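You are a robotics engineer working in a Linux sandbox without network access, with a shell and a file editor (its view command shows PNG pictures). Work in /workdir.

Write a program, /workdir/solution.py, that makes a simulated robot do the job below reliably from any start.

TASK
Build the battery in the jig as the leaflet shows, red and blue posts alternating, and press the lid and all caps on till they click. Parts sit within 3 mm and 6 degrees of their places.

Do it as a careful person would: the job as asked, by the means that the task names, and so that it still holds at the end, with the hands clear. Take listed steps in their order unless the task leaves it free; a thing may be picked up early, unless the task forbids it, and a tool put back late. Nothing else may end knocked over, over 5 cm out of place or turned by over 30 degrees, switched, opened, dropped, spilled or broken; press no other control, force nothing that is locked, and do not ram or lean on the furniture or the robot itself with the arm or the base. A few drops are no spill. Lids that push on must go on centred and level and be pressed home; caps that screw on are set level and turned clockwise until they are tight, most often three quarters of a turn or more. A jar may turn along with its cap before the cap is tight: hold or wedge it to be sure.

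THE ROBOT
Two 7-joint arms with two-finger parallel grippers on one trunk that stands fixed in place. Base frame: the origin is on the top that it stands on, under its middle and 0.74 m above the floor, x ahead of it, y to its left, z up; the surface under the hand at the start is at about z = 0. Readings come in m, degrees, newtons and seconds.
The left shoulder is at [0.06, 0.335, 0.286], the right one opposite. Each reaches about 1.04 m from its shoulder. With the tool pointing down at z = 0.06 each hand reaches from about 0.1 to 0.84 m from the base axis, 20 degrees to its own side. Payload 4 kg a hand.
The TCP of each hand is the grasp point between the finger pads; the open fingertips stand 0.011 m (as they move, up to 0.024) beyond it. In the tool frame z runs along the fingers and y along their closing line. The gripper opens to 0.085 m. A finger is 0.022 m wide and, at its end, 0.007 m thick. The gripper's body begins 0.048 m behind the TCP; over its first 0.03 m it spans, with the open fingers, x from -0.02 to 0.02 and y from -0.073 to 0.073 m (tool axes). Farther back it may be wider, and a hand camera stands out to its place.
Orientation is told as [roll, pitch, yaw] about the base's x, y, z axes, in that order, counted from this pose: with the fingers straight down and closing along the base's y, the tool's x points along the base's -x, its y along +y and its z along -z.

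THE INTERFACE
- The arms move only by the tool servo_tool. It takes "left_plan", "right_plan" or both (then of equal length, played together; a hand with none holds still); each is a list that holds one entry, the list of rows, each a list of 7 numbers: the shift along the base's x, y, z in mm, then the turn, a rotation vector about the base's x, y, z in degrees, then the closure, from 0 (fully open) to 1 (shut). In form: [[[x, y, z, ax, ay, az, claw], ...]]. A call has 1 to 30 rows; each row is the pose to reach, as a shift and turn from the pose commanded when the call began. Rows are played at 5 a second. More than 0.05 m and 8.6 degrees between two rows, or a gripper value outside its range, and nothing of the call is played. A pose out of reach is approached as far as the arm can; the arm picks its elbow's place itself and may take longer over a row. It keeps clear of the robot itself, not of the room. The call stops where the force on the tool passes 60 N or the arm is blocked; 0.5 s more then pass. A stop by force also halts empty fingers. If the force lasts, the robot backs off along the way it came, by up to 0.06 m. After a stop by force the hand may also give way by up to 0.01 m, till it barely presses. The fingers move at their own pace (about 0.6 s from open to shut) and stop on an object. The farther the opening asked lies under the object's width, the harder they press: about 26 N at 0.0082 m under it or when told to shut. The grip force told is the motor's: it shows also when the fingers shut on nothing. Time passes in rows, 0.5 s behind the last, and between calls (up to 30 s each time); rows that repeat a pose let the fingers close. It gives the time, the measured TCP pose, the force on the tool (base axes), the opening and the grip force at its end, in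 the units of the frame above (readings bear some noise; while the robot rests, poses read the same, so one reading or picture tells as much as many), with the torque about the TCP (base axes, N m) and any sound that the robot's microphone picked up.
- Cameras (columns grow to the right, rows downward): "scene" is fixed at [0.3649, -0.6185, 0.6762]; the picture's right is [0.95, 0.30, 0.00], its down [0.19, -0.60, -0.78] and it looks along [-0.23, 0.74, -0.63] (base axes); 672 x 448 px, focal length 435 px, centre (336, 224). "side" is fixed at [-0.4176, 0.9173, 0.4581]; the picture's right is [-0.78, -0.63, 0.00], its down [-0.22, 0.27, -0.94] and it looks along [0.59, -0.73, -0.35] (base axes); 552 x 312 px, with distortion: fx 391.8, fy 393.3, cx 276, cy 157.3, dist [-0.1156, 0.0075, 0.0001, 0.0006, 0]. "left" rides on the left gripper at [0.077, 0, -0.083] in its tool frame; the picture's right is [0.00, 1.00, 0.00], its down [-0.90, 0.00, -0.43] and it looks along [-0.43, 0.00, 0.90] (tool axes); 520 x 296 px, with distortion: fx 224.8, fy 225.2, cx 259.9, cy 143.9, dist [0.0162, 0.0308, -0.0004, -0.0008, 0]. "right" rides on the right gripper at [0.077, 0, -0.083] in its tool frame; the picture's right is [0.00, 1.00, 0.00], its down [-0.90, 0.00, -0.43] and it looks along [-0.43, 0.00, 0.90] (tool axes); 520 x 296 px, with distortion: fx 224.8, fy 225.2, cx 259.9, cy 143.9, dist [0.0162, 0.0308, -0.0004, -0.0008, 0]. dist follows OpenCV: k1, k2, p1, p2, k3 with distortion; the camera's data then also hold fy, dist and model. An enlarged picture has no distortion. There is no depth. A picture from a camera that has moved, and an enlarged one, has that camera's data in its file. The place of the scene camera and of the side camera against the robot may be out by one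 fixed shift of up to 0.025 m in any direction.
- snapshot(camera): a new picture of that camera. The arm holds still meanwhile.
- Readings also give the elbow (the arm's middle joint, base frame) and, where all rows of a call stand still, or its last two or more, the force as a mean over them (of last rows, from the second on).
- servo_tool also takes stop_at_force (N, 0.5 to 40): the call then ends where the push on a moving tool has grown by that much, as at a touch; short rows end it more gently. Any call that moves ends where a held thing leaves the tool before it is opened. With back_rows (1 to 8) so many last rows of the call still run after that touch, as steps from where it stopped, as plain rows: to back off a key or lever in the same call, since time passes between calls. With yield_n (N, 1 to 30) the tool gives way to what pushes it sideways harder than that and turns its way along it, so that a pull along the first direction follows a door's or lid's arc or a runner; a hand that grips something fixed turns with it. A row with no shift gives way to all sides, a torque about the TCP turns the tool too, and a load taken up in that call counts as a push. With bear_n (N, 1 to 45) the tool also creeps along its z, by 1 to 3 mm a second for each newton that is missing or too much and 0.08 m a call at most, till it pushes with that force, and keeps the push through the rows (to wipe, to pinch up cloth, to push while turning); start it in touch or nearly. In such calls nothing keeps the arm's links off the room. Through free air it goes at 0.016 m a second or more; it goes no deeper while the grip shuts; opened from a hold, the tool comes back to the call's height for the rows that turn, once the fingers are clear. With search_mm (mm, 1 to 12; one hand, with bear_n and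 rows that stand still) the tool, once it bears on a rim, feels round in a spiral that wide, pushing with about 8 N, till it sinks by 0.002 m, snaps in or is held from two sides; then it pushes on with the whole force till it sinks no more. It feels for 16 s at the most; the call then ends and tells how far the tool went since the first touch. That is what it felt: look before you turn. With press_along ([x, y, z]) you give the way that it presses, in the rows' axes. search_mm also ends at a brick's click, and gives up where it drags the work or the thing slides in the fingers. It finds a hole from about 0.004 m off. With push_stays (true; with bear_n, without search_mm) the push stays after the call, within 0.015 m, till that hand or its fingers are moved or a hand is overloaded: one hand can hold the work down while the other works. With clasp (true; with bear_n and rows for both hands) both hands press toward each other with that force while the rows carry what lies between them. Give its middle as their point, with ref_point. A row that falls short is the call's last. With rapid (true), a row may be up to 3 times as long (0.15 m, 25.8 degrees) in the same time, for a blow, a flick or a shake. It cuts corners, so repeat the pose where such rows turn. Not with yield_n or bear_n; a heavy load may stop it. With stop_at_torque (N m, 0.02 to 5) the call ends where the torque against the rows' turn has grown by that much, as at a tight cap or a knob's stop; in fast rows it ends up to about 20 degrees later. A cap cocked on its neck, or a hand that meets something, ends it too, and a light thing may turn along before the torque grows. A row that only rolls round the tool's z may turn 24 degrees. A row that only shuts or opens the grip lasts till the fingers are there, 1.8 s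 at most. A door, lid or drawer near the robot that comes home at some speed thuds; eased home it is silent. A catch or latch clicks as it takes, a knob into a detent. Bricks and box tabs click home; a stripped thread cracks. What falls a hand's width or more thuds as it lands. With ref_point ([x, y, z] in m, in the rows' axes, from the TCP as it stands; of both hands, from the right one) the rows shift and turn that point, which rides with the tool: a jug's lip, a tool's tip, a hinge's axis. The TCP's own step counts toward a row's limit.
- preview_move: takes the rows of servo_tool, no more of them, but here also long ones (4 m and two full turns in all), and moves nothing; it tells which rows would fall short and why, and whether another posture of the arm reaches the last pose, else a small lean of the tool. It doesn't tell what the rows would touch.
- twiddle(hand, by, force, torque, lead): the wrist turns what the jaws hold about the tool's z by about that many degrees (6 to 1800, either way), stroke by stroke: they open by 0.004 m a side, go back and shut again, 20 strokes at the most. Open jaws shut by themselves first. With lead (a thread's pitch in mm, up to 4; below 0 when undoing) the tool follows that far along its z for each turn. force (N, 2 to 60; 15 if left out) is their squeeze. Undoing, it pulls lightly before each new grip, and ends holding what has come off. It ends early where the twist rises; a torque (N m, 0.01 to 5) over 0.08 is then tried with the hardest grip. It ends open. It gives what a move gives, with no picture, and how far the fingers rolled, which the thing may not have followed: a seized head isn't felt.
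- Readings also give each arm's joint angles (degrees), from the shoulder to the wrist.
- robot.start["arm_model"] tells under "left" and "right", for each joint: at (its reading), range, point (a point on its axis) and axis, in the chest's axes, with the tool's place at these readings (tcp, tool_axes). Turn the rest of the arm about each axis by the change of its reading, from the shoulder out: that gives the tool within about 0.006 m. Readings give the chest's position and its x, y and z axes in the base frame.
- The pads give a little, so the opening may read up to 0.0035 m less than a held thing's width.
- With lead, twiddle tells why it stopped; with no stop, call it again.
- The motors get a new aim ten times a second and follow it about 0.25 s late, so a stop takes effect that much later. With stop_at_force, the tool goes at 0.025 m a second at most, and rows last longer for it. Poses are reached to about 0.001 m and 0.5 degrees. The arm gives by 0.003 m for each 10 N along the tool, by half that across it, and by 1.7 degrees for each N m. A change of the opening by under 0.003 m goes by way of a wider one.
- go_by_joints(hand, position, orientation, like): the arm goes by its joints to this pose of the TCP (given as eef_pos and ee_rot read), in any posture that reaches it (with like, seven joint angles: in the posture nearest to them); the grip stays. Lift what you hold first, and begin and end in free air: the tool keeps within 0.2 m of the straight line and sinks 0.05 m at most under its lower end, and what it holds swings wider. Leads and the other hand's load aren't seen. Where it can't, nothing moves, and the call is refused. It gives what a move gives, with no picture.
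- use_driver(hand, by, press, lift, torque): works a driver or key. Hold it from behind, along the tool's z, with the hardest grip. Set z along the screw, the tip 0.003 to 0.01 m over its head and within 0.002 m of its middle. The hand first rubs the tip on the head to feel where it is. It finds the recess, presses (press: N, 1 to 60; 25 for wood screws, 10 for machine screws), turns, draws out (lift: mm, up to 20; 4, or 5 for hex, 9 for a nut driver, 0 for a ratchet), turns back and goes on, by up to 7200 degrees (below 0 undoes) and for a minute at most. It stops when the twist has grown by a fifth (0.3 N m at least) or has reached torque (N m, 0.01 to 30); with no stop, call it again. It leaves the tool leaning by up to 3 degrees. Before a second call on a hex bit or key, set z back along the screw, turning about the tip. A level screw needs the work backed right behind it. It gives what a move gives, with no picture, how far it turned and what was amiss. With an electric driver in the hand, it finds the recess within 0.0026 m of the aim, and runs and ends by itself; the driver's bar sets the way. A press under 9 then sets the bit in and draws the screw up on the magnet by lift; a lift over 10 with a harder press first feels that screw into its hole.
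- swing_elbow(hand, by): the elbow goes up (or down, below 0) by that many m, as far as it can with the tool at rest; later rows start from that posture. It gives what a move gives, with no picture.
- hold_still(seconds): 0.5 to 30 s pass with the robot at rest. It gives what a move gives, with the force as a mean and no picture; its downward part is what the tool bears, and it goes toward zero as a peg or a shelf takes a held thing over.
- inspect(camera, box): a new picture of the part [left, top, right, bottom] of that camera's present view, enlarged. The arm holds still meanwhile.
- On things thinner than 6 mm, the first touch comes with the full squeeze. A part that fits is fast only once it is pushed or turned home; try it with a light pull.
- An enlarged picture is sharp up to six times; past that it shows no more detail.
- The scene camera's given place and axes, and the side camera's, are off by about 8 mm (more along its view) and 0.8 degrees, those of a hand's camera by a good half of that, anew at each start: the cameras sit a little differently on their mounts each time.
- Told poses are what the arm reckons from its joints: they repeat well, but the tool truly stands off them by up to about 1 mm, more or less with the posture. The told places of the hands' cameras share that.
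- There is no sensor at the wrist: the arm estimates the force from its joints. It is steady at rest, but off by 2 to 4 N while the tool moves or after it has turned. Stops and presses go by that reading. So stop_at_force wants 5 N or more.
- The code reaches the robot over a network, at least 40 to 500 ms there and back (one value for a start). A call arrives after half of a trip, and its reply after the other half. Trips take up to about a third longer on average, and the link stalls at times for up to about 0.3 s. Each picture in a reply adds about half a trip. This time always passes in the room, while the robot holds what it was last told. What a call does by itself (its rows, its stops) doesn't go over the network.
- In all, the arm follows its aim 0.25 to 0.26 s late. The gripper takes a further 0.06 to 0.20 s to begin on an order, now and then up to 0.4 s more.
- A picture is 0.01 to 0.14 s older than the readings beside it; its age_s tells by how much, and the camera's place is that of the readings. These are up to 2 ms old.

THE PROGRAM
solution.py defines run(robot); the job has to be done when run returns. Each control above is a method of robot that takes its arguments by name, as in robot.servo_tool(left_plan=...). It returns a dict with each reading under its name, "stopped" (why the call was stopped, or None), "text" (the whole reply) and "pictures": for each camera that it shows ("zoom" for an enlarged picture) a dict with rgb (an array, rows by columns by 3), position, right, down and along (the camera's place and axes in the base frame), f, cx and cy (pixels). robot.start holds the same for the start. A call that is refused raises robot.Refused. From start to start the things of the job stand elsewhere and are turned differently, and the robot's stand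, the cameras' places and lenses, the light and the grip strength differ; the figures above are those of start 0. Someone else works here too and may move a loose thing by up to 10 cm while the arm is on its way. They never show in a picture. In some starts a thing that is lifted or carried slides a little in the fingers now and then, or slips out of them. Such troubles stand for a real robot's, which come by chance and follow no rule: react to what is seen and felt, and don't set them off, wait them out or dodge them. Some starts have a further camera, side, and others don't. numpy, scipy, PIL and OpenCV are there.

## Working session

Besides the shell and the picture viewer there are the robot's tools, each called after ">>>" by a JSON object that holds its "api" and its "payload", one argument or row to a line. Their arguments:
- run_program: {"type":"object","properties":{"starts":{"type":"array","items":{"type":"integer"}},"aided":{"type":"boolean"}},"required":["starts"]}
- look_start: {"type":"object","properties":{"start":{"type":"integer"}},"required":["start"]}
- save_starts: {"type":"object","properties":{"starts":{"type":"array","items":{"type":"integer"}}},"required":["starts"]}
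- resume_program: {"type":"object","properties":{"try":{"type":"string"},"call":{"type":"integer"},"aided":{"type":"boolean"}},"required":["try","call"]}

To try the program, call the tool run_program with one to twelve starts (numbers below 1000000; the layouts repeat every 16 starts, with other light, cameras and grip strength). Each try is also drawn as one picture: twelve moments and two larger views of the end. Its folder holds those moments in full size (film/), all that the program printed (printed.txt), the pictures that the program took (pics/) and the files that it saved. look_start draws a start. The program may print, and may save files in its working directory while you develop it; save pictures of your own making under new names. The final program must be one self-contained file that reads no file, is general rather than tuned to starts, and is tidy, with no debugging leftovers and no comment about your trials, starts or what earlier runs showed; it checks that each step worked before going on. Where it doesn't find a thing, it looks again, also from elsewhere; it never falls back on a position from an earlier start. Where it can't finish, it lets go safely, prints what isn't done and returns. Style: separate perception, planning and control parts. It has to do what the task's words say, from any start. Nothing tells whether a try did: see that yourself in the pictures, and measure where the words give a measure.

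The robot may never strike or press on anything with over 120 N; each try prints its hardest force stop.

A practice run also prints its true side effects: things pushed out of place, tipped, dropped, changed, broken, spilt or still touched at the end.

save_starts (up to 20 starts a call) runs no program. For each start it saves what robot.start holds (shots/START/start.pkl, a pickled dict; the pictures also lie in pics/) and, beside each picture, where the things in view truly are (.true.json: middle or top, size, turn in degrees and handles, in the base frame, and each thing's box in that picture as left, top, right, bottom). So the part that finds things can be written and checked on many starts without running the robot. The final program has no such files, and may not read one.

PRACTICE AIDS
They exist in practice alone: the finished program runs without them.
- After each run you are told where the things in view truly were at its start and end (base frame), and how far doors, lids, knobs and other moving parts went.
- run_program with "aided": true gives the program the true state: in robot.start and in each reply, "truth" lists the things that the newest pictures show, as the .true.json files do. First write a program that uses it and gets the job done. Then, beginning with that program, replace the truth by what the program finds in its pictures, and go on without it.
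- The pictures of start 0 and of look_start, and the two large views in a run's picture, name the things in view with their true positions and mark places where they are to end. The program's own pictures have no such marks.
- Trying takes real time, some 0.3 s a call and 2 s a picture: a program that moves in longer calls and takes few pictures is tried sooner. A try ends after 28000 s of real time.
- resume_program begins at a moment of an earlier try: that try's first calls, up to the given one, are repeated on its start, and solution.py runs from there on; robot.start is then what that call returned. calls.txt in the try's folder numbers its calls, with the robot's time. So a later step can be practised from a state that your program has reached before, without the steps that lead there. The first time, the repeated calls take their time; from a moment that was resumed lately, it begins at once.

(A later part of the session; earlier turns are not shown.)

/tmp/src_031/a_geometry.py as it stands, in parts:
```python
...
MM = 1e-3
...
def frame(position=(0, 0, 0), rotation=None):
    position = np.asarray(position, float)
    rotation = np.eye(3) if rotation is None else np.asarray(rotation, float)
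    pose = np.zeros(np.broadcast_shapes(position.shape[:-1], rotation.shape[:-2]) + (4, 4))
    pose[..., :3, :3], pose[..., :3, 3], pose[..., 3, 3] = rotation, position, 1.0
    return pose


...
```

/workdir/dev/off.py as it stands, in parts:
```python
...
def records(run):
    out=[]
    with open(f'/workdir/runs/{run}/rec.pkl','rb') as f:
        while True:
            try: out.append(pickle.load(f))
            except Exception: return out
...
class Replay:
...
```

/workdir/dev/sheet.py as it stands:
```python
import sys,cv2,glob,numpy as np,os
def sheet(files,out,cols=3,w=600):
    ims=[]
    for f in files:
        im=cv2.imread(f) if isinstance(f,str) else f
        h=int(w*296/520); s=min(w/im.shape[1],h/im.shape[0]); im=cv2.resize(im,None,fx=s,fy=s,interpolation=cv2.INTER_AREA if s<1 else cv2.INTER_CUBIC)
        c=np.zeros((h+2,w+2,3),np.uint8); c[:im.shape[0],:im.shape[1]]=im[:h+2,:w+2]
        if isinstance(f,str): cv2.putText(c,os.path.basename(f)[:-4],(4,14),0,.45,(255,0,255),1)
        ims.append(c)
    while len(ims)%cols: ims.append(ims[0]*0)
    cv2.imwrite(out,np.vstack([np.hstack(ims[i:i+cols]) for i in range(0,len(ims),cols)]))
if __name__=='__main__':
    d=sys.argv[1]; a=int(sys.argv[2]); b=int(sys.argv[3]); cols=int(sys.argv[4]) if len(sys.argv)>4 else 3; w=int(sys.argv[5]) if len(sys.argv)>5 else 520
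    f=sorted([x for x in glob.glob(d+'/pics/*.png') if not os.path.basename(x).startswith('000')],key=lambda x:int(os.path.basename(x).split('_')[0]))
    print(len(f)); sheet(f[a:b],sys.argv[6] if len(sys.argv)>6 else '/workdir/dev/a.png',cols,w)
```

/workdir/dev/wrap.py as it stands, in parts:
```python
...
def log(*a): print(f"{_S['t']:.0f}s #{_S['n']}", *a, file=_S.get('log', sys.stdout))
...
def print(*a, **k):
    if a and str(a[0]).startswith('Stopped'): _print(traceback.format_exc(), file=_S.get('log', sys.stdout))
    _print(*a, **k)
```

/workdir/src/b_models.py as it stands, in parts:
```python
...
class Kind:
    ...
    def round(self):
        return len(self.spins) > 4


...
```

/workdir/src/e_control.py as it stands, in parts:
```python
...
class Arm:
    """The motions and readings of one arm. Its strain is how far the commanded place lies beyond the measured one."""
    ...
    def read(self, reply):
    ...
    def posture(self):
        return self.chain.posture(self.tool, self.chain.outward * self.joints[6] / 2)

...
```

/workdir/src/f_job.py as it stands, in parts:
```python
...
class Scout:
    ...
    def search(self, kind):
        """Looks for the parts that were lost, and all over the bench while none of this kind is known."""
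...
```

```bash
cd /workdir && awk '/DONE vent cap of cell 5/,/DONE vent cap of cell 6/' runs/038_start112/log.txt | grep -v -E "find_marked|swing_elbow|advance" | grep -E "TROUBLE| add |take|put|reply|refit" | cut -c1-250
```

```text
1200s #501 take left vent cap [162.1 -302.7 11.0 yaw 123.7 tilt 0.0] w 18 lean 15 in tool [ 1.2  0.  27.6]
1218s #507   refit  vent cap sup 0.03 NONE moved [0. 0. 0.] [-0.  0.  0.] 
1218s #507 __init__ TROUBLE a vent cap is not where it was 
1239s #520 add vent cap [106.4 -267.8 9.0 yaw 148.3 tilt 90.0] 
1260s #523   reply [0.1099, -0.2674, 0.0431] F [0.9, -0.8, 0.6] w 0.0 stopped in row 17 (left hand): the force on the tool changed by as much as was asked; the commanded pose now lies on the row's line, as far along as the tool got
1266s #525 __init__ TROUBLE a vent cap has been slid out of a corner 
1289s #537 add vent cap [111.7 -267.2 8.9 yaw 144.5 tilt 61.5] 
1289s #537 take left vent cap [111.7 -267.2 8.9 yaw 144.5 tilt 61.5] w 18 lean 31 in tool [-12.3  -0.   24.4]
1306s #541   refit  vent cap sup 0.97 [111.3 -267.0 9.0 yaw 144.5 tilt 61.6] moved [-0.4  0.2  0.1] [0.8 1.6 2.9] 
1306s #541 take left vent cap [111.3 -267.0 8.9 yaw 140.6 tilt 61.6] w 18 lean 31 in tool [-12.3   0.   24.4]
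1308s #543   refit  vent cap sup 0.93 [111.4 -266.8 8.9 yaw 140.6 tilt 61.8] moved [0.1 0.2 0.1] [ 0.  -0.2  0. ] 
1308s #543 take left vent cap [111.4 -266.8 8.9 yaw 140.6 tilt 61.8] w 18 lean 31 in tool [-12.3   0.   24.4]
1310s #545   refit  vent cap sup 0.94 [111.4 -266.9 8.9 yaw 140.6 tilt 61.9] moved [ 0.1 -0.2  0. ] [-0.  -0.2 -0. ] 
1322s #547   reply [0.1171, -0.2624, 0.0448] F [-1.2, 1.2, 1.2] w 0.0 stopped in row 14 (left hand): the force on the tool changed by as much as was asked; the commanded pose now lies on the row's line, as far along as the tool got
1328s #549 __init__ TROUBLE a vent cap has been slid out of a corner 
1349s #562 add vent cap [111.5 -267.5 8.7 yaw 139.9 tilt 63.4] 
1349s #562 take left vent cap [111.5 -267.5 8.7 yaw 139.9 tilt 63.4] w 18 lean 30 in tool [-12.3  -0.   24.4]
1364s #566   refit  vent cap sup 1.00 [111.3 -267.4 8.8 yaw 139.9 tilt 63.3] moved [-0.2  0.1  0. ] [-0.1 -0.1 -0.4] 
1364s #566 take left vent cap [111.3 -267.4 8.7 yaw 140.3 tilt 63.3] w 18 lean 30 in tool [-12.3  -0.   24.4]
1366s #568   refit  vent cap sup 0.99 [111.4 -267.4 8.8 yaw 140.3 tilt 63.2] moved [0. 0. 0.] [0.  0.1 0. ] 
1366s #568 take left vent cap [111.4 -267.4 8.8 yaw 140.2 tilt 63.2] w 18 lean 30 in tool [-12.3   0.   24.4]
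1368s #570   refit  vent cap sup 0.99 [111.3 -267.4 8.8 yaw 140.2 tilt 63.1] moved [-0.1 -0.1  0. ] [-0.1 -0.  -0.2] 
1368s #570 take left vent cap [111.3 -267.4 8.8 yaw 140.4 tilt 63.1] w 18 lean 30 in tool [-12.3   0.   24.4]
1370s #572   refit  vent cap sup 0.99 [111.3 -267.3 8.8 yaw 140.4 tilt 63.1] moved [0.1 0.1 0. ] [0.  0.1 0.1] 
1381s #574   reply [0.1194, -0.2676, 0.0426] F [0.7, -1.3, 0.0] w 0.0 stopped in row 15 (left hand): the force on the tool changed by as much as was asked; the commanded pose now lies on the row's line, as far along as the tool got
1387s #576 __init__ TROUBLE a vent cap has been slid out of a corner 
1411s #589 add vent cap [107.3 -263.8 9.0 yaw 140.2 tilt 90.0] 
1430s #591   reply [0.1077, -0.2638, 0.0481] F [-1.1, 2.1, 1.1] w 0.0 left hand out of reach, approached as far as the arm can: row 11 (row 11: the arm would meet the robot's body; short by 0.003 m and 0.0 degrees)
1430s #591 __init__ TROUBLE the left arm cannot reach that far 
1450s #594   reply [0.1077, -0.2618, 0.0441] F [0.7, -1.6, -0.4] w 0.0 stopped in row 16 (left hand): the force on the tool changed by as much as was asked; the commanded pose now lies on the row's line, as far along as the tool got
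1455s #596 __init__ TROUBLE a vent cap has been slid out of a corner 
1480s #610 add vent cap [108.2 -259.4 9.0 yaw 131.3 tilt 90.0] 
1503s #612   reply [0.114, -0.2591, 0.0402] F [0.1, -0.5, 1.2] w 0.0 stopped in row 17 (left hand): the force on the tool changed by as much as was asked; the commanded pose now lies on the row's line, as far along as the tool got
1508s #614 __init__ TROUBLE a vent cap has been slid out of a corner 
1530s #626 add vent cap [106.4 -258.5 9.0 yaw 124.3 tilt 90.0] 
1530s #626 take left vent cap [106.4 -258.5 9.0 yaw 124.3 tilt 90.0] w 18 lean 35 in tool [ 0.3  0.  23.3]
1547s #629   refit  vent cap sup 1.00 [105.9 -258.7 9.3 yaw -56.3 tilt 90.1] moved [-0.4 -0.2  0.3] [ 0.3 -0.1  0.5] 
1554s #632 put left bench [280.0 -82.7 15.0 yaw 15.0 tilt 0.0] lean 55
1568s #635   refit held vent cap sup 1.00 [286.3 -81.7 45.0 yaw 14.8 tilt 32.8] moved [ 6.   1.1 -3.8] [-0.  32.6  0.1] 
1568s #635 put left seat [206.5 138.5 116.2 yaw 60.1 tilt 0.0] lean 22
1573s #637   refit held vent cap sup 0.64 NONE moved [0. 0. 0.] [ 0.  0. -0.] 
1573s #637 __init__ TROUBLE the part does not show in the fingers as it should 
1573s #637 put left seat [206.5 138.5 116.2 yaw 90.1 tilt 0.0] lean 22
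1578s #639   refit held vent cap sup 0.95 [206.3 135.4 151.0 yaw 90.0 tilt 19.7] moved [-0.8 -3.9 -0. ] [  0.  -19.8  -0.1] 
1578s #640   refit  lid sup 0.97 [200.4 200.5 76.7 yaw 0.4 tilt 0.0] moved [0.1 0.6 0.3] [ 0.1 -0.  -0.2] 
1578s #640 put left bench [280.0 -82.7 15.0 yaw 15.0 tilt 0.0] lean 42
1590s #642   refit held vent cap sup 0.83 [280.1 -84.3 49.2 yaw 15.1 tilt 2.1] moved [ 0.6 -0.5  0.7] [ 0.1 -1.8  0.1] 
1598s #647   refit  vent cap sup 0.98 [276.6 -83.7 11.1 yaw 15.0 tilt 0.1] moved [-3.4 -1.   0.1] [ 0.  -0.1  0. ] 
1598s #647 take right vent cap [276.6 -83.7 11.0 yaw 15.0 tilt 0.0] w 18 lean 0 in tool [ 0.   0.  25.2]
1614s #652   refit  vent cap sup 1.00 [275.2 -83.7 11.2 yaw 15.0 tilt 0.1] moved [-1.4  0.   0.2] [ 0.   0.1 -0. ] 
1621s #655 put right seat [206.5 138.5 116.2 yaw 45.1 tilt 0.0] lean 0
1625s #657   refit held vent cap sup 0.96 [205.7 137.9 151.2 yaw 45.1 tilt 0.7] moved [-0.8 -0.8  0.7] [-0.2  1.   0. ] 
1625s #658   refit  lid sup 0.94 [201.1 200.5 76.4 yaw 0.2 tilt 0.0] moved [0.8 0.5 0. ] [ 0.   0.  -0.1] 
1629s #660   reply [0.2069, 0.1393, 0.1445] F [-0.6, -2.8, -1.7] w 0.018 stopped in row 5 (right hand): the force on the tool changed by as much as was asked; the commanded pose now lies on the row's line, as far along as the tool got
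1632s #661   reply [0.2063, 0.1387, 0.1433] F [0.0, 1.3, 1.8] w 0.018 heard: snap | stopped in row 15 (right hand): the force on the tool changed by as much as was asked; the commanded pose now lies on the row's line, as far along as the tool got
1635s #664   refit  vent cap sup 1.00 [207.2 137.9 119.1 yaw 45.2 tilt 0.1] moved [-0.1 -1.1  0.2] [ 0.  0. -0.] 
```

```bash
cd /workdir && python3 - <<'E'
import re,glob
for fn in sorted(glob.glob('runs/0[23]*/log.txt')):
    if int(fn[5:8])<26: continue
    L=open(fn).read().split('\n'); fl={'left':False,'right':False}
    for i,l in enumerate(L):
        m=re.search(r' go (\w+) (\[.*?\]) q \[(.*?)\]',l)
        if m:
            q=list(map(int,m[3].split())); f=q[5]<0 or abs(q[4])>135 or q[1]<-3 or abs(q[2])>70
            if f!=fl[m[1]]: print(fn[5:-8],'ODD' if f else 'ok ',l[:120])
            fl[m[1]]=f
        if ' take ' in l and i+3<len(L) and ' take ' in L[i+3] and 'refit' in L[i+1]: print('   retake',fn[5:-8],l[:100])
E
```

```text
029_start74 ODD 1212s #490 go right [205.9 -194.3 165.0 yaw -90.3 tilt 164.7] q [ 122   21   83  133  -10   54 -120] cpu 1.2
029_start74 ok  1236s #500 go right [289.7 -729.3 350.3 yaw 150.1 tilt 179.9] q [ -36   22   38   74  -14   88 -138] 
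032_start86 ODD 784s #378 go right [205.5 -165.6 178.7 yaw -104.7 tilt 165.1] q [ 118   24   82  127  -16   62 -130] cpu 1.3
032_start86 ok  801s #388 go right [212.4 -628.1 86.0 yaw -168.0 tilt 165.0] q [ -33   30   24  121    3   38 -116] 
038_start122 ODD 976s #434 go left [301.4 8.3 68.5 yaw 84.3 tilt 135.5] q [  63   60   -2   72 -164  -91   22] 
```

```bash
cd /workdir && python3 - <<'E'
import re,glob
for fn in sorted(glob.glob('runs/0[23]*/log.txt')):
    if int(fn[5:8])<26: continue
    L=[l for l in open(fn).read().split('\n') if re.search(' take | put |TROUBLE|set_fingers|DONE| refit',l)]
    for i,l in enumerate(L):
        if ' take ' in l and i+2<len(L) and ' take ' in L[i+2] and 'refit' in L[i+1]: print(fn[5:-8],l[:70],'|',L[i+1][L[i+1].index('moved'):][:60])
E
grep -n -B6 -A3 "#434 go" runs/038_start122/log.txt | cut -c1-200;  python3 - <<'E'
import sys; sys.path.insert(0,'dev')
from off import *
R=records('038_start122')
rp=Replay('038_start122'); a=Arm(rp,'left')
for n in range(428,436):
    name,kw,r=R[n]
    if 'left_plan' in kw and n>430:
        rows=np.array(kw['left_plan'][0]); T=frame(a.tool[:3,3]+rows[:,:3]*MM,Rotation.from_rotvec(rows[:,3:6],degrees=True).as_matrix()@a.tool[:3,:3])
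        print(np.round(a.chain.posture(T))[::2].astype(int))
    a.read(r); print(n,name,r['left_joint angles'],np.round(a.posture))
E
```

```text
028_start32 848s #349 take right cell link [305.2 122.7 5.0 yaw 37.4 tilt 0.0] w 1 | moved [-3.6 -6.5 -0. ] [-6.7  0.1 24.7] 
028_start43 1380s #607 take left vent cap [85.7 -186.5 16.1 yaw 97.1 tilt 10.8] w  | moved [ 1.5 -1.1  0.1] [-1.7  0.6 -0.5] 
028_start43 1401s #614 take left vent cap [87.2 -187.6 16.2 yaw 107.2 tilt 10.8] w | moved [-0.3  0.5  0.1] [ 1.6 -1.3  0.4] 
029_start63 728s #368 take right vent cap [82.1 -585.6 19.2 yaw -88.8 tilt 13.4] w | moved [ 0.5  0.3 -0.1] [1.9 2.4 0.5] 
029_start74 1071s #428 take left cell link [178.6 -83.1 10.2 yaw 83.5 tilt 165.6]  | moved [-6.9  1.2  0.1] [ 0.7  1.1 22.9] 
032_start80 985s #387 take right cell link [165.2 31.7 15.9 yaw -72.1 tilt 163.1]  | moved [-0.5  1.4 -0. ] [0.  0.1 0.2] 
032_start80 993s #390 take right cell link [164.7 33.1 15.9 yaw -72.3 tilt 163.2]  | moved [-0.1  0.2 -0.1] [ 0.   0.1 -0. ] 
033_start1 739s #331 take right lid [341.1 16.0 40.0 yaw -0.8 tilt 180.0] w 3 lea | moved [-8.7  4.9 -0.1] [ 0.3 -0.  -2.1]  err [ 6.4 -8.1  0.9
033_start4 361s #207 take right lid [388.8 -193.1 40.0 yaw 6.7 tilt 180.0] w 3 le | moved [ 8.2 -9.1 -0.4] [ 0.1 -0.3 -0.6]  err [ 9.1 -9.3  0.6
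033_start4 380s #210 take right lid [397.1 -202.3 40.0 yaw 7.2 tilt 180.0] w 3 le | moved [-8.1  7.3 -0.7] [-0.2  0.1 -0.2]  err [ 1.2 -2.   0.3
034_start4 355s #197 take right lid [380.1 -84.9 78.7 yaw 179.6 tilt 90.0] w 28 l | moved [ 0.9  1.6 -0.3] [ -46.2    1.3 -173.9]  err [ 1.1 -0.
035_start95 775s #367 take right vent cap [82.1 -585.0 18.7 yaw -90.9 tilt 14.0] w | moved [-0.3 -0.   0. ] [1.2 1.7 0.3] 
035_start99 572s #248 take left cell link [16.6 -223.3 5.0 yaw 171.9 tilt 180.0] w | moved [-0.7 -1.4  0.1] [-0.  -0.2  0.1] 
036_start100 855s #353 take left cell link [306.8 304.1 5.0 yaw 109.0 tilt 0.0] w 1 | moved [-1.6 -2.  -0.1] [ 0.1 -0.1 -0.1] 
038_start112 1289s #537 take left vent cap [111.7 -267.2 8.9 yaw 144.5 tilt 61.5] w | moved [-0.4  0.2  0.1] [0.8 1.6 2.9] 
038_start112 1306s #541 take left vent cap [111.3 -267.0 8.9 yaw 140.6 tilt 61.6] w | moved [0.1 0.2 0.1] [ 0.  -0.2  0. ] 
038_start112 1349s #562 take left vent cap [111.5 -267.5 8.7 yaw 139.9 tilt 63.4] w | moved [-0.2  0.1  0. ] [-0.1 -0.1 -0.4] 
038_start112 1364s #566 take left vent cap [111.3 -267.4 8.7 yaw 140.3 tilt 63.3] w | moved [0. 0. 0.] [0.  0.1 0. ] 
038_start112 1366s #568 take left vent cap [111.4 -267.4 8.8 yaw 140.2 tilt 63.2] w | moved [-0.1 -0.1  0. ] [-0.1 -0.  -0.2] 
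440-960s #429 go left [302.0 38.3 60.3 yaw -76.7 tilt 124.4] q [ -10   56  -24  138 -101   37 -174] cpu 2.4
441-960s #430   refit held vent cap sup 0.95 [298.7 20.5 41.9 yaw -3.3 tilt 79.8] moved [-0.9 -1.5 -4.3] [ 0.9 10.5 -0.4] 
442-960s #430 advance vent cap of cell 6
443-960s #430 put left bench [300.0 21.9 13.0 yaw -180.0 tilt 90.0] lean 45
444-970s #432   swing_elbow left [3.3, 71.7, -59.6, 101.8, -174.7, -63.6, -35.4]
445-976s #434   swing_elbow left [63.4, 59.6, -2.0, 72.4, -163.9, -90.8, 21.7]
446:976s #434 go left [301.4 8.3 68.5 yaw 84.3 tilt 135.5] q [  63   60   -2   72 -164  -91   22] 
447-976s #435   refit held vent cap sup 0.85 [299.2 23.4 47.0 yaw -179.8 tilt 89.9] moved [-0.7  0.9  0.4] [ 0.2  0.2 -0.2] 
448-981s #437 lower off [ 0.1  0.1 -7.3] 
449-982s #438 set_fingers 26.9 -> 27.4 F [-1.0, -0.5, -1.0] 
428 servo_tool [38.2, 37.0, 20.0, 131.3, -65.7, 65.7, -89.8] [-24.  36. 131. -61.  55. -96.]
429 servo_tool [-10.0, 55.9, -23.7, 137.7, -101.0, 36.9, -174.5] [  -8.   52.  138.  -98.   56. -179.]Traceback (most recent call last):
  File "<stdin>", line 10, in <module>
  File "/workdir/src/e_control.py", line 36, in read
    position, angles, elbow, self.joints, self.force, self.width = (
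    ^^^^^^^^^^^^^^^^^^^^^^^^^^^^^^^^^^^^^^^^^^^^^^^^^^^^^^^^^^^^
  File "/workdir/src/e_control.py", line 37, in <genexpr>
    reply[f'{self.side}_{name}']
    ~~~~~^^^^^^^^^^^^^^^^^^^^^^^
KeyError: 'left_eef_pos'
```

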